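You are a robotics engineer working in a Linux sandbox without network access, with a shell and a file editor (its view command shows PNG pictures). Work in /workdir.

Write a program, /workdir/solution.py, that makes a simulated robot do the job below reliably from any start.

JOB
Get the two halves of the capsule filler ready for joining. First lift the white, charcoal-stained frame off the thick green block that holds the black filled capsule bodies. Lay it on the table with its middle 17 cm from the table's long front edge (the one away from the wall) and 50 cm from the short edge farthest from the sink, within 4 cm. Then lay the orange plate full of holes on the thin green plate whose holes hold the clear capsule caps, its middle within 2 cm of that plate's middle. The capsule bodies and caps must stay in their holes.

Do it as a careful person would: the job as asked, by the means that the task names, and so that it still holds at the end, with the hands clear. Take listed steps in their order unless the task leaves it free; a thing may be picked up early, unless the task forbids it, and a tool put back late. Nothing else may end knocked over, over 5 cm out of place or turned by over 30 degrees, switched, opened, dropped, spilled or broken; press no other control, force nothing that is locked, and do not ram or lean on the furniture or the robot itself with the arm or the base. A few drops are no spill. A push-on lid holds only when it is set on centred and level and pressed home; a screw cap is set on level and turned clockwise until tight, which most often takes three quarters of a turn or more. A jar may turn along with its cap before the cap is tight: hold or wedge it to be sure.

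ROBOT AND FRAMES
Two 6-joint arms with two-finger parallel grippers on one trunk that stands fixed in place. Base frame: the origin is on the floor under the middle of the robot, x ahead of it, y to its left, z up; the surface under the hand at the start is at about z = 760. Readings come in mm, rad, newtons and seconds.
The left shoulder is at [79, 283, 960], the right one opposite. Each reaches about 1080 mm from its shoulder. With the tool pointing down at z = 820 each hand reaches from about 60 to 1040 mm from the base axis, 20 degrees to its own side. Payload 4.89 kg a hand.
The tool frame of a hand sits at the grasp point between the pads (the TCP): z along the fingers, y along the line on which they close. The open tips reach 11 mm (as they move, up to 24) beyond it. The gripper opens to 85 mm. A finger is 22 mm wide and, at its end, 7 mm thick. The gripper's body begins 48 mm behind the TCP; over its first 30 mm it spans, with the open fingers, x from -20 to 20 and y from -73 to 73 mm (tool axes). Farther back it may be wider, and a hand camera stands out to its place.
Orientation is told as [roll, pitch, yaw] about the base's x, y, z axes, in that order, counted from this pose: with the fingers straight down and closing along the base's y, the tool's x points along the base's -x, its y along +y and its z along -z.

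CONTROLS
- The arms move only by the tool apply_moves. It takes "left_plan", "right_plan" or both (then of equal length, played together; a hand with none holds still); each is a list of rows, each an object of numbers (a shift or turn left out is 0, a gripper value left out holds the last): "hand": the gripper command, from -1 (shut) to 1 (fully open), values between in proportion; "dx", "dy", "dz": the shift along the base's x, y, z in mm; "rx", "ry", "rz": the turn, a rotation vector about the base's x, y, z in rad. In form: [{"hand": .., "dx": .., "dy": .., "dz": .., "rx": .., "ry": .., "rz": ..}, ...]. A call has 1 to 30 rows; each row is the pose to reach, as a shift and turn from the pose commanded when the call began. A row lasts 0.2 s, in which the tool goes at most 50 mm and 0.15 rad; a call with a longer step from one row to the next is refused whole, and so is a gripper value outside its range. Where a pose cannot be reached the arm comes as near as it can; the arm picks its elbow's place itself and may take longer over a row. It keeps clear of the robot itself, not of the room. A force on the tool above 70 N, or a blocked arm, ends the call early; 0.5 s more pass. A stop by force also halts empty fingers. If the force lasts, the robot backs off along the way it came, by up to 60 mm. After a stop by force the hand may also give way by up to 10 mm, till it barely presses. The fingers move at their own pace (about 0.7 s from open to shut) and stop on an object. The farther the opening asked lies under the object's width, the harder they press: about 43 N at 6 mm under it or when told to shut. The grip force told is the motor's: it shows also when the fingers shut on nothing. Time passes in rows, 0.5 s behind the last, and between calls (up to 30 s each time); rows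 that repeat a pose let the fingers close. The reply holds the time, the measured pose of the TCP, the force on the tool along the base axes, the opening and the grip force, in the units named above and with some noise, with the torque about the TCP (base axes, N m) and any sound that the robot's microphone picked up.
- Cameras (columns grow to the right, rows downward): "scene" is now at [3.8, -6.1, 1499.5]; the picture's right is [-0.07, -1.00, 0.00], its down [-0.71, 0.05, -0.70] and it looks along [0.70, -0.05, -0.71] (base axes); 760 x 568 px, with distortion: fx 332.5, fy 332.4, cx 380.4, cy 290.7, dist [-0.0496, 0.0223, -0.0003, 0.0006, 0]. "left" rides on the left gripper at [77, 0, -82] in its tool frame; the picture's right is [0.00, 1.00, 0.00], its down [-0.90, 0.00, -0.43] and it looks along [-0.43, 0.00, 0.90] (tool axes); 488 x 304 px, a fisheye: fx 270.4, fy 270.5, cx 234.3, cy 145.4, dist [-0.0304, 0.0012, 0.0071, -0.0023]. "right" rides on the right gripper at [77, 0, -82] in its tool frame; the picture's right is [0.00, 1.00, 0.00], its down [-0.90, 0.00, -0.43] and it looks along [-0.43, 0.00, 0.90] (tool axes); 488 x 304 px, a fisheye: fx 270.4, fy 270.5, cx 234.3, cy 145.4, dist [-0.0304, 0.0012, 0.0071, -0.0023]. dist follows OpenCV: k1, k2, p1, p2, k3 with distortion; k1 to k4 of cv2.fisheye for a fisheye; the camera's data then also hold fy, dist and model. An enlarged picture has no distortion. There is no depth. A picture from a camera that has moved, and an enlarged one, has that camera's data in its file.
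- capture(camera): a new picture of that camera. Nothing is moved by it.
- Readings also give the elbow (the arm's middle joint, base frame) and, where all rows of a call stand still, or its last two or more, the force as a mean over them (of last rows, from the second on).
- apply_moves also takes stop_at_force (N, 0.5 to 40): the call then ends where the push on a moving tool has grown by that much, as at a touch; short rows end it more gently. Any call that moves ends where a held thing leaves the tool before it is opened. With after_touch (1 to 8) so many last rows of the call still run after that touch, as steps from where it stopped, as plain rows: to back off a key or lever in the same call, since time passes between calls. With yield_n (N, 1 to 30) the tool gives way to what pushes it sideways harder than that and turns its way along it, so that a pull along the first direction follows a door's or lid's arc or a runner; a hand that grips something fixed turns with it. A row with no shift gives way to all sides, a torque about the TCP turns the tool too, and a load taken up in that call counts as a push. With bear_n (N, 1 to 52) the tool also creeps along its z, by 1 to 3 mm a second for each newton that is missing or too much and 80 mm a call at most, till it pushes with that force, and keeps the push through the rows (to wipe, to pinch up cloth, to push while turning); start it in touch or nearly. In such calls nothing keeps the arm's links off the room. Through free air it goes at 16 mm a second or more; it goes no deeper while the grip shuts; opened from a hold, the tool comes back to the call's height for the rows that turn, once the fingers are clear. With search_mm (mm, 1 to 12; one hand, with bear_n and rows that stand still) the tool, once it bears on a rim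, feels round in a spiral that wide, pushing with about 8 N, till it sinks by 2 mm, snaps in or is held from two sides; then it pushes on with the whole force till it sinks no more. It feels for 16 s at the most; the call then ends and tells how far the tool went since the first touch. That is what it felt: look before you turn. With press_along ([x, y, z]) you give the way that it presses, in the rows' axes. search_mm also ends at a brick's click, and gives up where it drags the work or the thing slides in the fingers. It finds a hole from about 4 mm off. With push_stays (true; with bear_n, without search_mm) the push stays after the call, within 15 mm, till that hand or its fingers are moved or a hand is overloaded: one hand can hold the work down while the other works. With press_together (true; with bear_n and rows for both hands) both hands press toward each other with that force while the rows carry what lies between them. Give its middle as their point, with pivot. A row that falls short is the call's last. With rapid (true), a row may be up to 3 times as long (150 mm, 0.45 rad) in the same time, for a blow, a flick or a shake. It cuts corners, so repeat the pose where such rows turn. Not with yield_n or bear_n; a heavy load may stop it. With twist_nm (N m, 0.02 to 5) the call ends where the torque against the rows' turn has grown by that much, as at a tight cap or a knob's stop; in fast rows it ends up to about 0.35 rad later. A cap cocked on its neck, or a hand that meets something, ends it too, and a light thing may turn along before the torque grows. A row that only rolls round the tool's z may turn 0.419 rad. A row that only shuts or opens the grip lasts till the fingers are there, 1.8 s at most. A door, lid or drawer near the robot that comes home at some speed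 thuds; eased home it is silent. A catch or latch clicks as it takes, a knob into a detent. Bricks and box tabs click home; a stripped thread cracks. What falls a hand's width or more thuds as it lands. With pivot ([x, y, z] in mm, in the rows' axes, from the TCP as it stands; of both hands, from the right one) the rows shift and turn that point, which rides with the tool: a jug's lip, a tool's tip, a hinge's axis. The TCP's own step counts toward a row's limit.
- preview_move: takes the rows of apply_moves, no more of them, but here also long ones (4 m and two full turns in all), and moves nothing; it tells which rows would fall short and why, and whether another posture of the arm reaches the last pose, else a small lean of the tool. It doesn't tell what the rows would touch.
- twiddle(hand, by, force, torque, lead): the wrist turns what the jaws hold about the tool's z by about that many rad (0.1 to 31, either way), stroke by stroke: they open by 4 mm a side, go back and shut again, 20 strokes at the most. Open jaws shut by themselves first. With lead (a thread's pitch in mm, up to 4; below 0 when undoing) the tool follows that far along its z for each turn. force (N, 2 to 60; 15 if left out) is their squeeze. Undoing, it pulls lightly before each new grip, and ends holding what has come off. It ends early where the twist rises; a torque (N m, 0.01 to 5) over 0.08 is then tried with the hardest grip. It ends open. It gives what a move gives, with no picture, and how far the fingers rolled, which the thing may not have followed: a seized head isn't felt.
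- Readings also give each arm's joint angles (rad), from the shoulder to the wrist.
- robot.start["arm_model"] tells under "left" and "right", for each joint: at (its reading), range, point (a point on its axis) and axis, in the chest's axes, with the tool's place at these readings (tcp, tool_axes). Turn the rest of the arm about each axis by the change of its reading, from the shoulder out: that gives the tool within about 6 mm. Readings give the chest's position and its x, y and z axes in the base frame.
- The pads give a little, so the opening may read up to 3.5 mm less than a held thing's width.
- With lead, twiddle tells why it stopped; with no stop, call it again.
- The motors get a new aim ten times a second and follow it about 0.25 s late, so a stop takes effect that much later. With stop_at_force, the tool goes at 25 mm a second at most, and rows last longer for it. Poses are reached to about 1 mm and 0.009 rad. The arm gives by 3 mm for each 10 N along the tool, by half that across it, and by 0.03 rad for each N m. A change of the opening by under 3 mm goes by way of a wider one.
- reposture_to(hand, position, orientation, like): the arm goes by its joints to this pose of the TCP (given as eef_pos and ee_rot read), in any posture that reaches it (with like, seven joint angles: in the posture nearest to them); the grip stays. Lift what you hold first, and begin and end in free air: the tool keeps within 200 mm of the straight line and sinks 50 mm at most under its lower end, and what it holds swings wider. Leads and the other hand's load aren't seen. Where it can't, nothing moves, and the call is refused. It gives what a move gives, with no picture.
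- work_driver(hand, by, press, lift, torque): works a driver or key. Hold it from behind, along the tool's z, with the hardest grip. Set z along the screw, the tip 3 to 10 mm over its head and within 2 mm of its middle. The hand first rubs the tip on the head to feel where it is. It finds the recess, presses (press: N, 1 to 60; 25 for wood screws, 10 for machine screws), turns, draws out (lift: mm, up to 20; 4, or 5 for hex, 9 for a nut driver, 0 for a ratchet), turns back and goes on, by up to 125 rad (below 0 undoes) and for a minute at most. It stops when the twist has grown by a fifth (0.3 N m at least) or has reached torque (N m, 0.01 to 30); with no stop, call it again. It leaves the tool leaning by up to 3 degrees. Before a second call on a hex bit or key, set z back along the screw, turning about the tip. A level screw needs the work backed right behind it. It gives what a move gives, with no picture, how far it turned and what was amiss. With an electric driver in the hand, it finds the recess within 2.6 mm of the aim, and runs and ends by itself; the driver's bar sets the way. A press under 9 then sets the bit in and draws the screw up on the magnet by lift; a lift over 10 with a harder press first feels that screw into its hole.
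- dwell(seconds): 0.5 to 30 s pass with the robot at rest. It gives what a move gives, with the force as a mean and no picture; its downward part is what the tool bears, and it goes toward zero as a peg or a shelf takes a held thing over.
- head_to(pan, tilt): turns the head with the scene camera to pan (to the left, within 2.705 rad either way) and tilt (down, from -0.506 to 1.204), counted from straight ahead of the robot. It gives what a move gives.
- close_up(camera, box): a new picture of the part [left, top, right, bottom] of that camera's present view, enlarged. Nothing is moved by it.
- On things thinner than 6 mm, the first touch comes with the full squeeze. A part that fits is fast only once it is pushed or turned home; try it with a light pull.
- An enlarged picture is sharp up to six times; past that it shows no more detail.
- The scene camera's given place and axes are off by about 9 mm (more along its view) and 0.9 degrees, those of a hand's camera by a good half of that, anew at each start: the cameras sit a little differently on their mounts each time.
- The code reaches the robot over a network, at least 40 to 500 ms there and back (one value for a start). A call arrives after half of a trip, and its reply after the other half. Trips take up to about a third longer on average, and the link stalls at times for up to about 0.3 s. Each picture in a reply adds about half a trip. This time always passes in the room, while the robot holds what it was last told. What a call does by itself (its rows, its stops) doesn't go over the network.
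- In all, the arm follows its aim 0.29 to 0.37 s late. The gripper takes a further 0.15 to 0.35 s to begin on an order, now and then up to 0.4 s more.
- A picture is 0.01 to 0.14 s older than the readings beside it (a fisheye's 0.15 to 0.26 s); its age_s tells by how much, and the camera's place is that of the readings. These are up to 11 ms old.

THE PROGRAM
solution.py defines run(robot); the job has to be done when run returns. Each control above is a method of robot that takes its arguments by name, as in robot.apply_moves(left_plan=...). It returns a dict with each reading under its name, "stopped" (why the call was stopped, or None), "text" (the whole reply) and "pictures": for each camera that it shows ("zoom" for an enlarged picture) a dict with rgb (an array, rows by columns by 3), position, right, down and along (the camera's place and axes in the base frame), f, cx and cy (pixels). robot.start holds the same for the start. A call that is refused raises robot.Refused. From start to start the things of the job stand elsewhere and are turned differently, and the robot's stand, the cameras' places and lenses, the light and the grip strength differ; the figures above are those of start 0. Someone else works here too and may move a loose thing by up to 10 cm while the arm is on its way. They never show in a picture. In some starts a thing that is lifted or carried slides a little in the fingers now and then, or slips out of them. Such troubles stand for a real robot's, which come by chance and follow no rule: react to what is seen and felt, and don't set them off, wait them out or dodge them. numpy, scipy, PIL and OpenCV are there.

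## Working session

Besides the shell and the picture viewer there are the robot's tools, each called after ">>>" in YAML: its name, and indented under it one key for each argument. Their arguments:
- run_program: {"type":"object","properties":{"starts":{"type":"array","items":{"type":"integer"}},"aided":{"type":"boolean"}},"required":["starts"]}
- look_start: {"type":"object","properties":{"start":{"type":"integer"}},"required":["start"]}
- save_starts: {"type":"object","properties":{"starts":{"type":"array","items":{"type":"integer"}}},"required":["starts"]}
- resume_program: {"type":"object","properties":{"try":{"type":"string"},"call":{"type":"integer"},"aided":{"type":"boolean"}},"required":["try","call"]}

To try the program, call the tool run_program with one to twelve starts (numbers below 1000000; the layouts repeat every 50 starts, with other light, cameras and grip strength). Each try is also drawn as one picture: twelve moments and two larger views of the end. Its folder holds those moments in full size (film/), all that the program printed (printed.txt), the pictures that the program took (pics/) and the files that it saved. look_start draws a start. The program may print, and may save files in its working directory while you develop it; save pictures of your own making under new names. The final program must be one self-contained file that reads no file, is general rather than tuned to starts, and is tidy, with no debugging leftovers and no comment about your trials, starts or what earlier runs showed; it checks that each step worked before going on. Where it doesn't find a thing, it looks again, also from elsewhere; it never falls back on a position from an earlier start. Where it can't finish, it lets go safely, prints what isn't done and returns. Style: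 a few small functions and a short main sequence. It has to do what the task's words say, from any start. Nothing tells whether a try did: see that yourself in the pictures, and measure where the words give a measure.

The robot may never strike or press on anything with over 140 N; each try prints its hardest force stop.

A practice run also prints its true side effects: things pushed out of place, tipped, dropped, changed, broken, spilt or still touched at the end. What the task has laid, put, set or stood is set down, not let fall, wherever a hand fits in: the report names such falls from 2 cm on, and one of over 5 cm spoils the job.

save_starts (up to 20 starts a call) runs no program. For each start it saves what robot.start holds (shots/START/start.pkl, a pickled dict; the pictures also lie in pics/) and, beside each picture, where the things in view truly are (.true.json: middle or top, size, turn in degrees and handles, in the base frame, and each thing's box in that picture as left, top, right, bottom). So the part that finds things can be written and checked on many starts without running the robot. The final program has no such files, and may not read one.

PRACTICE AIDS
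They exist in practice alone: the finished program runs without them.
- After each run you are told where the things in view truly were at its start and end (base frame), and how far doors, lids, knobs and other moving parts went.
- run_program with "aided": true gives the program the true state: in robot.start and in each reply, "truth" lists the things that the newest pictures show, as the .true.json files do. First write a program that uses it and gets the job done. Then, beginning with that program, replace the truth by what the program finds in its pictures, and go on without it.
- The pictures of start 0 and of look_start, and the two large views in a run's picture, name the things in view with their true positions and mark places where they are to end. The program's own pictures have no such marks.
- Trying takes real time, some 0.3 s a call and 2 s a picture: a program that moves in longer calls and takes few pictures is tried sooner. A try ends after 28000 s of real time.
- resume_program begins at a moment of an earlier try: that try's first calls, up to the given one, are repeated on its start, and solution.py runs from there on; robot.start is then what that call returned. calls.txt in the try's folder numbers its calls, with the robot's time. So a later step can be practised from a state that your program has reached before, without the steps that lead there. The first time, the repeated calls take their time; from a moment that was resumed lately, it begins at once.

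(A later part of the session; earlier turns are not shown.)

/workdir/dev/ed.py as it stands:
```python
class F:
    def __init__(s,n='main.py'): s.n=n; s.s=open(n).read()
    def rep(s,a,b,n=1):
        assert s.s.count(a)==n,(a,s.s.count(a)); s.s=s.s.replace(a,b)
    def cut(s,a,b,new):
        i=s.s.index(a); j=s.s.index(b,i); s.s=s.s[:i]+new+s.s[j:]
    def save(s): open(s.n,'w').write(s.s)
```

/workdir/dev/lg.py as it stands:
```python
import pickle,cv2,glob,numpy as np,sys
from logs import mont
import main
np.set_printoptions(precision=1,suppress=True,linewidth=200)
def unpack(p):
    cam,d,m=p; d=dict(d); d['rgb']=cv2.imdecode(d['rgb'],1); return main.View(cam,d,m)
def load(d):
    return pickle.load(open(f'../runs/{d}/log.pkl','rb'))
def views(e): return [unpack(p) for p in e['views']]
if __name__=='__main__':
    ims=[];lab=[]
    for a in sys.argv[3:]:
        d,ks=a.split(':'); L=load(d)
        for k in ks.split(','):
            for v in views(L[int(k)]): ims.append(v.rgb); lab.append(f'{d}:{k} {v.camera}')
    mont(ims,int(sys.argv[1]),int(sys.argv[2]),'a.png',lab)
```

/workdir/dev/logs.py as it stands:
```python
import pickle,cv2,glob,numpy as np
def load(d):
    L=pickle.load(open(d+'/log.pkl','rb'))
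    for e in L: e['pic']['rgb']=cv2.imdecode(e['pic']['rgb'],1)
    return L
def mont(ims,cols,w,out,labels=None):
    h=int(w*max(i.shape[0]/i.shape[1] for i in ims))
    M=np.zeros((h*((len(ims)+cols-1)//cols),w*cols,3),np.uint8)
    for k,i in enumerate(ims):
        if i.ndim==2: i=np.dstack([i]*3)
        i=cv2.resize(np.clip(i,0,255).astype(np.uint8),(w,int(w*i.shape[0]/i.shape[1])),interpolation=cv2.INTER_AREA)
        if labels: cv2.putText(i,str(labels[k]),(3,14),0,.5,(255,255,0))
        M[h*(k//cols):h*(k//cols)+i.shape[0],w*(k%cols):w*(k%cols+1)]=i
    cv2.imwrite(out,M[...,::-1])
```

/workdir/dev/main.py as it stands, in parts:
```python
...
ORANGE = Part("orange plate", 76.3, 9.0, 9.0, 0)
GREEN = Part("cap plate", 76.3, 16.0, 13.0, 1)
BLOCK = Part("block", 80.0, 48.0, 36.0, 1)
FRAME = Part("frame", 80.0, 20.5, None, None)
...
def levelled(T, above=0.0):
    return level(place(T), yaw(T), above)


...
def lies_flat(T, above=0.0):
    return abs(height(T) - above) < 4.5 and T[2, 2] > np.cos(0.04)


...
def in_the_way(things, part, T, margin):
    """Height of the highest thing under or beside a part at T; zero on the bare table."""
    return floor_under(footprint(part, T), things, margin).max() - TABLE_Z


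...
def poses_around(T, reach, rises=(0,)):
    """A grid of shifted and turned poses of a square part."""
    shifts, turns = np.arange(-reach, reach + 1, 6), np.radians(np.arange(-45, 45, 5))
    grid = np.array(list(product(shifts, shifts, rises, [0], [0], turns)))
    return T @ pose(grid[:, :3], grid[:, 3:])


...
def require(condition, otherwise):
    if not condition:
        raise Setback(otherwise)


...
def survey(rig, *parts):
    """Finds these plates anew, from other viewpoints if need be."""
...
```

```bash
cd /workdir; for s in 1053 1155 1257 1361 1463 1614 1716 1768; do echo == $s; sed -n '/FAULT/,$p' runs/012_start$s/dbg.txt | grep -v 'holes [oc]\|park\|descend\|find_frame\|holes block.*None\|h-2[0-9]\|let_go\|release' | cut -c1-130 | head -12; done; cd dev; python - <<'E'
from lg import *
L=load('012_start1463')
ks=[i for i,e in enumerate(L) if e['kind']=='edges'][3:7]
mont([v.rgb for k in ks for v in views(L[k])],4,480,'a.png')
E
```

```text
== 1053
SETBACK FAULT dropped
     > stopped in row 3 (left hand): the held thing left the tool; the commanded pose is now the measured one
16 holes block [77] (878.0,204.0,h0.0,y0.0,t0.0) -> (871.2,201.2,h1.1,y-0.2,t0.4)  true [860.0, 200.0, 793.0] 0 
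19 edges frame 33750 -> (848.9,195.9,h45.6,y0.1,t1.4) 0.59 2.1s  true [850.0, 194.0, 816.0] 0.0 2
  #62 99.5 pinch_frame l[847.8, 266.9, 900.3] F[-0.1, -0.2, -0.8] w40.2
20 edges frame 27 -> (849.7,194.7,h44.7,y-0.6,t1.5) 0.48 1.0s  true [850.0, 194.0, 816.0] 0.0 2
  #68 112.3 pinch_frame l[850.4, 267.2, 837.8] F[0.1, 0.6, 0.8] w15.1
  #69 114.4 pinch_frame l[850.1, 266.4, 850.8] F[0.2, -0.6, -1.5] w15.1
21 edges frame 27 -> (848.6,195.0,h58.9,y0.3,t1.5) 0.41 1.0s  true [850.0, 194.0, 828.0] 89.0 2
  #72 122.2 carry_frame l[602.0, 273.9, 805.2] F[-0.4, -0.2, -1.0] w15.1
  #73 125.0 carry_frame l[602.0, 274.0, 793.0] F[-0.1, -0.6, 0.1] w15.1
     > stopped in row 9 (left hand): the force on the tool changed by as much as was asked; the commanded pose now lies on the row
== 1155
SETBACK FAULT dropped
17 holes block [60] (854.0,260.0,h0.0,y0.0,t0.0) -> (862.9,261.6,h-2.6,y-0.5,t0.4)  true [860.0, 250.0, 793.0] 0 
20 edges frame 33750 -> (826.5,249.4,h41.2,y-0.2,t4.2) 0.61 2.1s  true [828.0, 251.0, 811.0] 0.0 4
  #63 70.5 pinch_frame l[828.9, 322.0, 893.4] F[-0.2, -0.2, 0.7] w40.2
21 edges frame 27 -> (827.7,249.8,h40.4,y-0.5,t4.0) 0.50 1.0s  true [828.0, 251.0, 811.0] 0.0 4
  #69 80.8 pinch_frame l[830.8, 321.3, 833.7] F[-0.5, 0.8, -0.8] w15.1
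  #70 83.0 pinch_frame l[829.9, 322.5, 855.4] F[-0.4, -0.6, -0.1] w15.1
22 edges frame 27 -> (826.8,249.0,h61.6,y-0.4,t4.5) 0.42 1.0s  true [827.0, 250.0, 833.0] 0.0 4
  #73 89.4 carry_frame l[600.4, 320.1, 807.2] F[0.6, -0.1, -0.1] w15.1
  #74 92.0 carry_frame l[600.4, 319.1, 793.2] F[0.3, 1.6, 0.2] w15.1
     > stopped in row 10 (left hand): the force on the tool changed by as much as was asked; the commanded pose now lies on the ro
  #76 95.9 carry_frame l[600.9, 319.4, 853.4] F[-0.1, 0.1, -0.1] w40.3
== 1257
SETBACK FAULT dropped
17 holes block [58] (894.0,260.0,h0.0,y0.0,t0.0) -> (857.7,249.9,h0.1,y-0.3,t0.4)  true [910.0, 250.0, 793.0] 0 
20 edges frame 33750 -> (858.8,249.2,h41.9,y-1.2,t5.1) 0.60 1.9s  true [861.0, 250.0, 812.0] 0.0 5
  #63 83.8 pinch_frame l[862.6, 321.1, 894.8] F[0.8, -0.2, -0.4] w39.9
21 edges frame 27 -> (861.3,250.2,h40.5,y-0.5,t4.8) 0.49 0.9s  true [861.0, 250.0, 812.0] 0.0 5
  #69 94.6 pinch_frame l[864.1, 322.3, 832.8] F[-0.7, 0.4, -0.3] w15.3
  #70 96.9 pinch_frame l[864.3, 322.2, 855.0] F[-0.9, -0.1, -0.6] w15.3
22 edges frame 27 -> (858.9,249.5,h63.6,y-0.6,t5.0) 0.41 1.0s  true [860.0, 250.0, 835.0] 0.0 5
  #73 103.6 carry_frame l[650.2, 320.2, 807.3] F[-0.4, 0.8, -0.6] w15.3
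  #74 106.6 carry_frame l[650.9, 320.2, 791.1] F[-0.1, 0.8, -0.1] w15.3
     > stopped in row 11 (left hand): the force on the tool changed by as much as was asked; the commanded pose now lies on the ro
  #76 110.8 carry_frame l[650.3, 320.8, 850.9] F[-0.2, 0.0, 0.5] w40.3
== 1361
SETBACK FAULT dropped
17 holes block [50] (882.0,304.0,h0.0,y0.0,t0.0) -> (918.3,298.5,h-6.5,y1.0,t0.5) 
20 edges frame 33750 -> (839.6,289.8,h43.7,y-1.4,t6.0) 0.61 2.0s  true [841.0, 290.0, 814.0] 89.0 6
  #63 76.6 pinch_frame l[845.5, 362.3, 896.8] F[0.3, 0.3, -0.1] w39.6
21 edges frame 27 -> (840.4,290.2,h43.3,y-1.1,t5.9) 0.47 0.9s  true [841.0, 290.0, 814.0] 89.0 6
  #69 86.9 pinch_frame l[844.9, 362.2, 836.3] F[0.0, -0.4, 0.8] w15.3
  #70 89.0 pinch_frame l[844.8, 362.2, 856.0] F[-0.7, 0.3, -0.4] w15.3
22 edges frame 27 -> (841.8,289.6,h62.1,y-1.6,t6.0) 0.44 1.0s  true [841.0, 290.0, 834.0] 89.0 6
  #73 95.1 carry_frame l[646.2, 372.4, 809.4] F[-0.3, 0.6, -0.8] w15.3
  #74 97.9 carry_frame l[646.6, 372.2, 793.0] F[-0.6, -0.5, 0.0] w15.3
     > stopped in row 11 (left hand): the force on the tool changed by as much as was asked; the commanded pose now lies on the ro
  #76 101.7 carry_frame l[647.3, 371.4, 852.8] F[0.0, -0.5, -0.1] w40.3
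== 1463
SETBACK FAULT dropped
17 holes block [62] (922.0,248.0,h0.0,y0.0,t0.0) -> (949.7,250.4,h0.3,y0.2,t0.5)  true [910.0, 250.0, 793.0] 0 
21 edges frame 33750 -> (783.2,245.4,h24.8,y-0.0,t19.2) 0.57 2.0s  true [780.0, 246.0, 795.0] 0.0 18
  #64 81.0 pinch_frame l[772.5, 316.1, 876.9] F[-0.4, 0.0, -1.1] w40.5
22 edges frame 27 -> (783.7,245.5,h24.0,y-0.3,t19.2) 0.42 0.9s  true [780.0, 246.0, 795.0] 0.0 18
  #70 91.6 pinch_frame l[773.1, 318.2, 815.7] F[0.0, 0.2, -0.2] w15.2
  #71 95.3 pinch_frame l[772.3, 318.0, 872.5] F[-0.5, -0.4, -1.4] w15.2
23 edges frame 27 -> (783.7,244.8,h81.8,y0.2,t17.7) 0.33 1.0s  true [779.0, 246.0, 851.0] 0.0 18
  #74 101.7 carry_frame l[649.4, 325.8, 809.5] F[3.0, -0.8, 5.7] w15.2
  #75 102.9 carry_frame l[648.8, 325.9, 809.5] F[1.9, -0.2, 1.1] w15.2
     > stopped in row 2 (left hand): the force on the tool changed by as much as was asked; the commanded pose now lies on the row
  #77 106.8 carry_frame l[647.7, 324.0, 868.3] F[-0.1, 0.3, 1.3] w40.5
== 1614
SETBACK FAULT dropped
17 holes block [64] (814.0,248.0,h0.0,y0.0,t0.0) -> (814.5,250.8,h-3.2,y-0.1,t0.4)  true [810.0, 250.0, 793.0] 0 
20 edges frame 33750 -> (688.7,252.8,h25.1,y-0.3,t20.3) 0.56 2.0s  true [685.0, 253.0, 796.0] 0.0 19
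  #63 82.7 pinch_frame l[678.2, 325.3, 875.9] F[-0.1, -0.5, -1.5] w40.0
21 edges frame 27 -> (687.4,252.7,h26.9,y0.1,t20.3) 0.45 1.0s  true [685.0, 253.0, 796.0] 0.0 19
  #69 93.4 pinch_frame l[674.7, 323.7, 820.4] F[-0.1, -0.1, -0.2] w15.5
  #70 97.1 pinch_frame l[674.9, 323.6, 877.2] F[-0.7, -0.3, -1.3] w15.5
22 edges frame 27 -> (689.6,251.4,h82.0,y-0.1,t18.8) 0.41 1.0s  true [686.0, 252.0, 852.0] 0.0 19
  #73 103.7 carry_frame l[548.4, 318.2, 813.1] F[0.5, 0.2, -0.3] w15.5
  #74 106.6 carry_frame l[548.3, 318.4, 797.5] F[0.4, 0.2, 0.7] w15.5
     > stopped in row 11 (left hand): the force on the tool changed by as much as was asked; the commanded pose now lies on the ro
  #76 110.5 carry_frame l[546.9, 318.2, 856.6] F[-0.7, 0.4, 0.0] w40.1
== 1716
SETBACK FAULT dropped
18 holes block [74] (818.0,248.0,h0.0,y0.0,t0.0) -> (826.6,250.5,h-1.9,y0.1,t0.3)  true [810.0, 250.0, 793.0] 0 
23 edges frame 33750 -> (677.1,249.1,h17.3,y-1.6,t13.2) 0.57 1.9s  true [674.0, 250.0, 788.0] 89.0 13
  #66 72.6 pinch_frame l[671.0, 320.8, 869.6] F[-0.1, -0.3, 0.4] w39.8
24 edges frame 27 -> (676.8,249.5,h18.0,y-1.2,t13.4) 0.43 1.0s  true [674.0, 250.0, 788.0] 89.0 13
  #72 82.9 pinch_frame l[671.2, 321.8, 810.9] F[0.0, 0.0, -0.7] w15.4
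  #73 86.5 pinch_frame l[669.8, 321.3, 865.5] F[0.1, -0.3, -0.1] w15.4
25 edges frame 27 -> (675.2,248.9,h65.6,y-1.1,t10.7) 0.42 1.1s  true [672.0, 249.0, 835.0] 89.0 11
  #76 92.2 carry_frame l[551.6, 323.9, 812.8] F[0.3, -0.5, -0.6] w15.4
  #77 94.5 carry_frame l[551.4, 324.1, 799.4] F[0.0, 0.2, 0.1] w15.4
     > stopped in row 9 (left hand): the force on the tool changed by as much as was asked; the commanded pose now lies on the row
  #79 98.4 carry_frame l[551.0, 324.1, 860.4] F[0.1, 0.4, 0.1] w39.9
== 1768
SETBACK FAULT dropped
14 holes block [96] (798.0,248.0,h0.0,y0.0,t0.0) -> (811.9,251.2,h-1.1,y-0.2,t0.2)  true [810.0, 250.0, 793.0] 0 
17 edges frame 33750 -> (651.2,255.7,h0.5,y-0.9,t0.1) 0.58 2.0s  true [652.0, 255.0, 770.0] 89.0 0
  #60 86.1 pinch_frame l[651.9, 327.6, 850.3] F[0.1, 0.3, -0.2] w40.3
18 edges frame 27 -> (651.9,254.6,h-0.5,y-2.1,t0.4) 0.42 1.0s  true [652.0, 255.0, 770.0] 89.0 0
  #66 97.5 pinch_frame l[654.2, 325.9, 789.8] F[-0.3, 0.4, 0.4] w15.1
  #67 101.3 pinch_frame l[653.8, 326.3, 843.9] F[0.1, -0.5, -1.0] w15.1
19 edges frame 27 -> (650.0,254.6,h55.2,y-0.8,t1.2) 0.39 1.0s  true [651.0, 254.0, 824.0] 88.0 0
  #70 106.5 carry_frame l[553.8, 321.4, 802.8] F[0.5, -0.4, -0.4] w15.1
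  #71 109.1 carry_frame l[553.7, 321.9, 789.9] F[0.8, 0.2, 0.6] w15.1
     > stopped in row 9 (left hand): the force on the tool changed by as much as was asked; the commanded pose now lies on the row
  #73 113.4 carry_frame l[554.3, 322.0, 850.4] F[0.0, -0.7, 1.0] w40.0
```

View /workdir/dev/a.png

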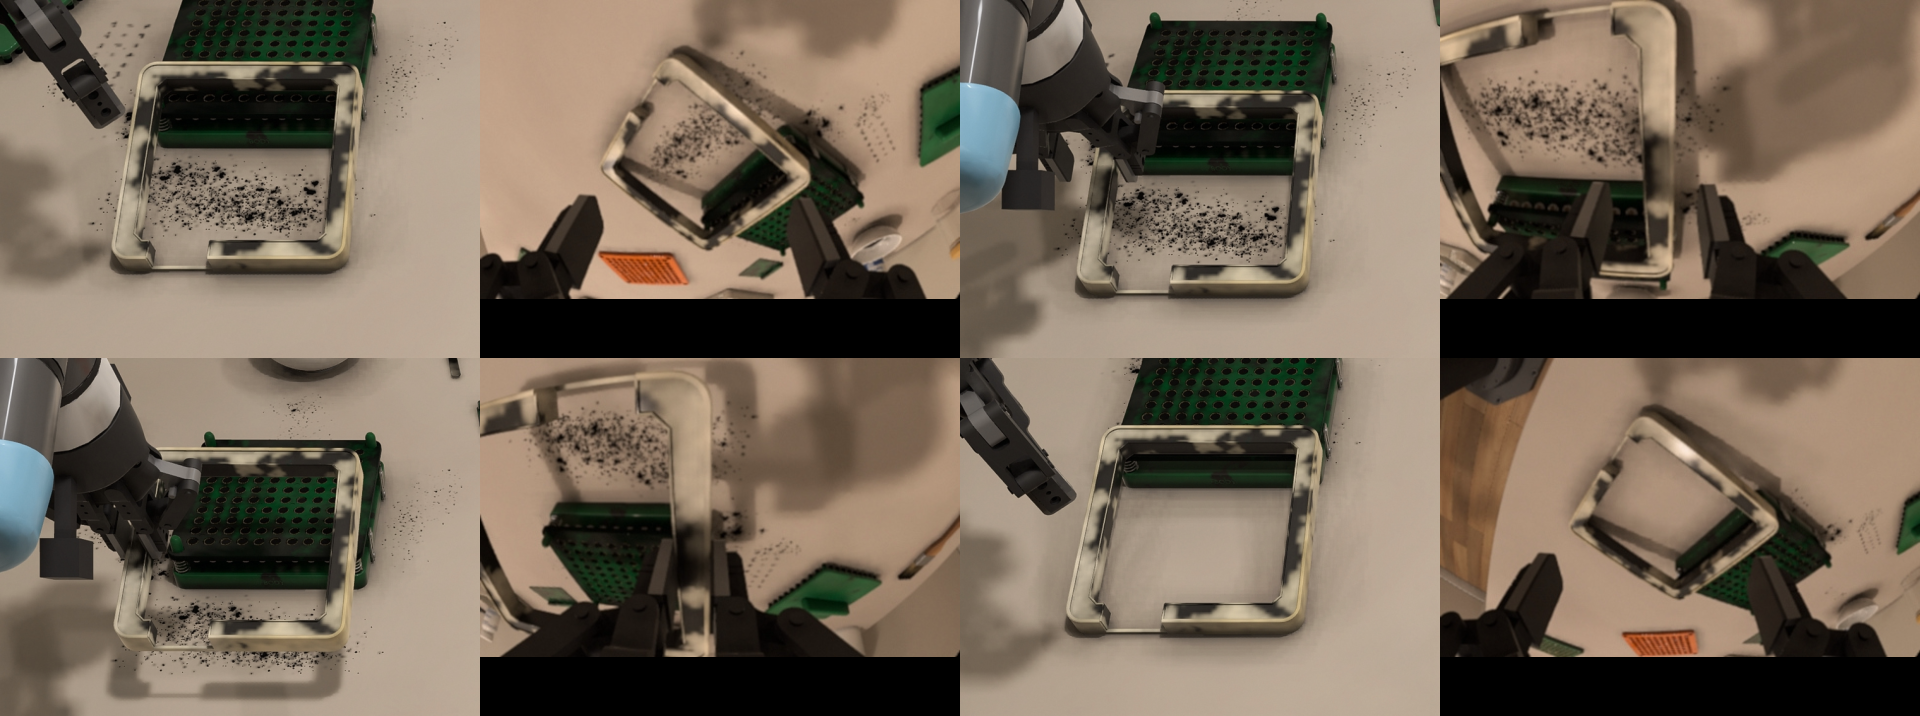

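```bash
cd /workdir/dev; python - <<'E'
from ed import F
f=F()
f.rep('''poses_around(guess, 72, (0, 16, 31)))
        if score > 0.33:
            rig.things[FRAME] = T
''','''poses_around(guess, (0, FRAME_SEAT / 2, FRAME_SEAT)))
        if score > 0.33:
            rig.things[FRAME] = T
            if lies_flat(T, FRAME_SEAT):
                rig.things[BLOCK] = levelled(T)
''')
f.rep('''def poses_around(T, reach, rises=(0,)):
    """A grid of shifted and turned poses of a square part."""
    shifts, turns = np.arange(-reach, reach + 1, 6)''','''def poses_around(T, rises=(0,)):
    """A grid of shifted and turned poses of a square part."""
    shifts, turns = np.arange(-108, 109, 6)''')
f.rep('poses_around(guess, 108)','poses_around(guess)')
f.rep('''RAIL = 16.5 ''','''FRAME_SEAT = 31.0           # height at which the frame sits on the block
RAIL = 16.5 ''')
f.rep('survey(rig, BLOCK, ORANGE, GREEN)','survey(rig, ORANGE, GREEN)')
f.rep('max(in_the_way(others, FRAME, T, 25) + 7, 15)','max(in_the_way(others, FRAME, T, 40) + 7, 15)')
f.rep('FRAME, frame, 20) + 7 - lowest, 10)','FRAME, frame, 40) + 7 - lowest, 15)')
f.rep('require(score > 0.3, "the frame is not where','require(score > 0.26, "the frame is not where')
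f.save()
E
cd ..; cat dev/main.py dev/dbg.py > solution.py; python -c "
for l,p in ((3,12),(5,13),(7,15),(11,8),(13,17),(14,19)): print(2000+50*p+l,end=', ')
for l,p in ((16,0),(19,2),(21,4),(23,5)): print(3000+50*p+l,end=', ')"
```

```text
2603, 2655, 2757, 2411, 2863, 2964, 3016, 3119, 3221, 3273, 
```

>>> run_program:
  starts: [2603,2655,2757,2411,2863,3016,3119,3221]
  aided: true

```text
start 2603: the program ran to its end; ended at 122 s after 91 calls; force stops 0; side effects: none; picture: runs/013_start2603/film.png
truly, at the start (base frame, mm): powder guard frame middle [860.0, 200.0, 802.0], turned -90.0 degrees; work table top [880.0, -100.0, 760.0], turned -90.0 degrees; middle plate middle [724.0, -31.0, 764.0], turned -3.0 degrees; capping plate face top [710.0, -227.0, 772.0], turned -168.0 degrees; capping plate middle [710.0, -227.0, 766.0], turned -168.0 degrees; sprung hole plate middle [860.0, 200.0, 793.0], slid to -0.0 (shut 0.0, open 14.0); body plate middle [860.0, 200.0, 784.0], turned -90.0 degrees; pin tamper middle [965.0, 445.0, 779.0], turned -114.0 degrees; dusting brush middle [850.0, 615.0, 765.0], turned -10.0 degrees
truly, at the end (base frame, mm): powder guard frame middle [860.0, 200.0, 802.0], turned -90.0 degrees; work table top [880.0, -100.0, 760.0], turned -90.0 degrees; middle plate middle [710.0, -228.0, 776.0], turned 12.0 degrees; capping plate face top [710.0, -227.0, 772.0], turned -168.0 degrees
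truly, parts that move: sprung hole plate slides from 0 (shut) to 14 (open) mm: -0 at the start, -0 to -0 on the way, -0 at the end
stack_plates: FAULT dropped
Done: the frame lies in its place and the orange plate on the cap plate.

start 2655: the program ran to its end; ended at 151 s after 99 calls; force stops 0; side effects: none; picture: runs/013_start2655/film.png
truly, at the start (base frame, mm): powder guard frame middle [860.0, 250.0, 802.0], turned -90.0 degrees; work table top [880.0, -50.0, 760.0], turned -90.0 degrees; middle plate middle [711.0, 55.0, 764.0], turned 5.0 degrees; capping plate face top [704.0, -345.0, 772.0], turned -5.0 degrees; capping plate middle [704.0, -345.0, 766.0], turned -5.0 degrees; kitchen scale tare button middle [800.0, -619.0, 779.0], slid to -0.0 (shut 0.0, open 2.0); kitchen scale middle [890.0, -570.0, 769.0], turned -94.0 degrees
truly, at the end (base frame, mm): powder guard frame middle [860.0, 250.0, 802.0], turned -90.0 degrees; work table top [880.0, -50.0, 760.0], turned -90.0 degrees; middle plate middle [704.0, -346.0, 776.0], turned -5.0 degrees; capping plate face top [704.0, -345.0, 772.0], turned -5.0 degrees
truly, parts that move: kitchen scale tare button slides from 0 (shut) to 2 (open) mm: -0 at the start, -0 to -0 on the way, -0 at the end; sprung hole plate slides from 0 (shut) to 14 (open) mm: -0 at the start, -0 to -0 on the way, -0 at the end
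stack_plates: FAULT dropped
Done: the frame lies in its place and the orange plate on the cap plate.

start 2757: the program ran to its end; ended at 139 s after 111 calls; force stops 0; side effects: none; picture: runs/013_start2757/film.png
truly, at the start (base frame, mm): powder guard frame middle [910.0, 250.0, 802.0], turned -90.0 degrees; work table top [930.0, -50.0, 760.0], turned -90.0 degrees; middle plate middle [781.0, 7.0, 764.0], turned -117.0 degrees; capping plate face top [842.0, -218.0, 772.0], turned 19.0 degrees; sprung hole plate middle [910.0, 250.0, 793.0], slid to -0.0 (shut 0.0, open 14.0); body plate middle [910.0, 250.0, 784.0], turned -90.0 degrees; capping plate middle [842.0, -218.0, 766.0], turned 19.0 degrees
truly, at the end (base frame, mm): powder guard frame middle [910.0, 250.0, 802.0], turned -90.0 degrees; work table top [930.0, -50.0, 760.0], turned -90.0 degrees; middle plate middle [839.0, -222.0, 780.0], turned -72.0 degrees; capping plate face top [842.0, -218.0, 772.0], turned 19.0 degrees
truly, parts that move: sprung hole plate slides from 0 (shut) to 14 (open) mm: -0 at the start, -0 to -0 on the way, -0 at the end
stack_plates: the orange plate is not where it was
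stack_plates: FAULT dropped
Done: the frame lies in its place and the orange plate on the cap plate.

start 2411: the program ran to its end; ended at 133 s after 104 calls; force stops 0; side effects: none; picture: runs/013_start2411/film.png
truly, at the start (base frame, mm): powder guard frame middle [910.0, 300.0, 802.0], turned -90.0 degrees; work table top [930.0, 0.0, 760.0], turned -90.0 degrees; middle plate middle [756.0, 48.0, 764.0], turned 145.0 degrees; capping plate face top [803.0, -176.0, 772.0], turned -117.0 degrees; sprung hole plate middle [910.0, 300.0, 793.0], slid to -0.0 (shut 0.0, open 14.0); body plate middle [910.0, 300.0, 784.0], turned -90.0 degrees; capping plate middle [803.0, -176.0, 766.0], turned -117.0 degrees
truly, at the end (base frame, mm): powder guard frame middle [910.0, 300.0, 802.0], turned -90.0 degrees; work table top [930.0, 0.0, 760.0], turned -90.0 degrees; middle plate middle [803.0, -177.0, 776.0], turned 152.0 degrees; capping plate face top [802.0, -176.0, 772.0], turned -117.0 degrees
truly, parts that move: sprung hole plate slides from 0 (shut) to 14 (open) mm: -0 at the start, -0 to -0 on the way, -0 at the end
stack_plates: the orange plate is not where it was
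stack_plates: FAULT dropped
Done: the frame lies in its place and the orange plate on the cap plate.

start 2863: the program ran to its end; ended at 145 s after 100 calls; force stops 0; side effects: none; picture: runs/013_start2863/film.png
truly, at the start (base frame, mm): powder guard frame middle [910.0, 250.0, 802.0], turned -90.0 degrees; work table top [930.0, -50.0, 760.0], turned -90.0 degrees; middle plate middle [880.0, -86.0, 764.0], turned -136.0 degrees; capping plate face top [682.0, -350.0, 772.0], turned 86.0 degrees; capping plate middle [682.0, -350.0, 766.0], turned 86.0 degrees; kitchen scale tare button middle [850.0, -619.0, 779.0], slid to -0.0 (shut 0.0, open 2.0); kitchen scale middle [940.0, -570.0, 769.0], turned -94.0 degrees; sprung hole plate middle [910.0, 250.0, 793.0], slid to -0.0 (shut 0.0, open 14.0); body plate middle [910.0, 250.0, 784.0], turned -90.0 degrees
truly, at the end (base frame, mm): powder guard frame middle [910.0, 250.0, 802.0], turned -90.0 degrees; work table top [930.0, -50.0, 760.0], turned -90.0 degrees; middle plate middle [683.0, -356.0, 780.0], turned 171.0 degrees; capping plate face top [682.0, -350.0, 772.0], turned 86.0 degrees; capping plate middle [682.0, -350.0, 766.0], turned 86.0 degrees
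truly, parts that move: kitchen scale tare button slides from 0 (shut) to 2 (open) mm: -0 at the start, -0 to -0 on the way, -0 at the end; sprung hole plate slides from 0 (shut) to 14 (open) mm: -0 at the start, -0 to -0 on the way, -0 at the end
stack_plates: FAULT dropped
Done: the frame lies in its place and the orange plate on the cap plate.

start 3016: the program ran to its end; ended at 137 s after 106 calls; force stops 0; side effects: none; picture: runs/013_start3016/film.png
truly, at the start (base frame, mm): powder guard frame middle [810.0, 250.0, 802.0], turned -90.0 degrees; work table top [830.0, -50.0, 760.0], turned -90.0 degrees; middle plate middle [620.0, -26.0, 764.0], turned 158.0 degrees; capping plate face top [575.0, -300.0, 772.0], turned 131.0 degrees; sprung hole plate middle [810.0, 250.0, 793.0], slid to -0.0 (shut 0.0, open 14.0); capping plate middle [575.0, -300.0, 766.0], turned 131.0 degrees; body plate middle [810.0, 250.0, 784.0], turned -90.0 degrees; pin tamper middle [915.0, 495.0, 779.0], turned -114.0 degrees; dusting brush middle [800.0, 665.0, 765.0], turned -10.0 degrees
truly, at the end (base frame, mm): powder guard frame middle [810.0, 250.0, 802.0], turned -90.0 degrees; work table top [830.0, -50.0, 760.0], turned -90.0 degrees; middle plate middle [575.0, -299.0, 776.0], turned 131.0 degrees; capping plate face top [575.0, -300.0, 772.0], turned 131.0 degrees; capsule cap middle [553.0, -363.0, 770.0], turned -130.0 degrees; capsule cap middle [519.0, -323.0, 770.0], turned -104.0 degrees; capsule cap middle [546.0, -334.0, 770.0], turned 21.0 degrees; capsule cap middle [510.0, -314.0, 770.0], turned 51.0 degrees; capsule cap middle [537.0, -325.0, 770.0], turned -151.0 degrees; capsule cap middle [528.0, -315.0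, 770.0], turned 24.0 degrees; capsule cap middle [493.0, -294.0, 770.0], turned 168.0 degrees; capsule cap middle [512.0, -277.0, 770.0], turned 152.0 degrees; kitchen scale tare button middle [750.0, -619.0, 779.0], slid to -0.0 (shut 0.0, open 2.0); capsule cap middle [531.0, -278.0, 770.0], turned 57.0 degrees; pill box's Monday lid middle [722.0, -754.0, 784.0], turned to -0.0 degrees (shut 0.0, open 125.0); capping plate middle [575.0, -300.0, 766.0], turned 131.0 degrees
truly, parts that move: sprung hole plate slides from 0 (shut) to 14 (open) mm: -0 at the start, -0 to -0 on the way, -0 at the end; kitchen scale tare button slides from 0 (shut) to 2 (open) mm: -0 at the start, -0 to -0 on the way, -0 at the end; pill box's Monday lid turns from 0 (shut) to 125 (open) degrees: -0 at the start, -0 to -0 on the way, -0 at the end; pill box's Tuesday lid turns from 0 (shut) to 125 (open) degrees: -0 at the start, -0 to -0 on the way, -0 at the end
stack_plates: the orange plate is not where it was
Done: the frame lies in its place and the orange plate on the cap plate.

start 3119: the program ran to its end; ended at 134 s after 109 calls; force stops 0; side effects: none; picture: runs/013_start3119/film.png
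truly, at the start (base frame, mm): powder guard frame middle [860.0, 250.0, 802.0], turned -90.0 degrees; work table top [880.0, -50.0, 760.0], turned -90.0 degrees; middle plate middle [654.0, -65.0, 764.0], turned -119.0 degrees; capping plate face top [722.0, -344.0, 772.0], turned -37.0 degrees; capping plate middle [722.0, -344.0, 766.0], turned -37.0 degrees
truly, at the end (base frame, mm): powder guard frame middle [860.0, 250.0, 802.0], turned -90.0 degrees; work table top [880.0, -50.0, 760.0], turned -90.0 degrees; middle plate middle [721.0, -343.0, 776.0], turned -126.0 degrees; capping plate face top [722.0, -344.0, 772.0], turned -36.0 degrees; capsule cap middle [640.0, -356.0, 770.0], turned -116.0 degrees
truly, parts that move: sprung hole plate slides from 0 (shut) to 14 (open) mm: -0 at the start, -0 to -0 on the way, -0 at the end
stack_plates: the cap plate is not where it was
Done: the frame lies in its place and the orange plate on the cap plate.

start 3221: the program ran to its end; ended at 164 s after 113 calls; force stops 0; side effects: none; picture: runs/013_start3221/film.png
truly, at the start (base frame, mm): powder guard frame middle [860.0, 300.0, 802.0], turned -90.0 degrees; work table top [880.0, 0.0, 760.0], turned -90.0 degrees; middle plate middle [629.0, 24.0, 764.0], turned 14.0 degrees; capping plate face top [845.0, -273.0, 772.0], turned -69.0 degrees; capping plate middle [845.0, -273.0, 766.0], turned -69.0 degrees; sprung hole plate middle [860.0, 300.0, 793.0], slid to -0.0 (shut 0.0, open 14.0); body plate middle [860.0, 300.0, 784.0], turned -90.0 degrees
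truly, at the end (base frame, mm): powder guard frame middle [860.0, 300.0, 802.0], turned -90.0 degrees; work table top [880.0, 0.0, 760.0], turned -90.0 degrees; middle plate middle [844.0, -274.0, 776.0], turned 21.0 degrees; capping plate face top [845.0, -273.0, 772.0], turned -69.0 degrees; pill box's Monday lid middle [772.0, -704.0, 784.0], turned to -0.0 degrees (shut 0.0, open 125.0)
truly, parts that move: sprung hole plate slides from 0 (shut) to 14 (open) mm: -0 at the start, -0 to -0 on the way, -0 at the end; pill box's Monday lid turns from 0 (shut) to 125 (open) degrees: -0 at the start, -0 to -0 on the way, -0 at the end
stack_plates: the cap plate is not where it was
Done: the frame lies in its place and the orange plate on the cap plate.
```

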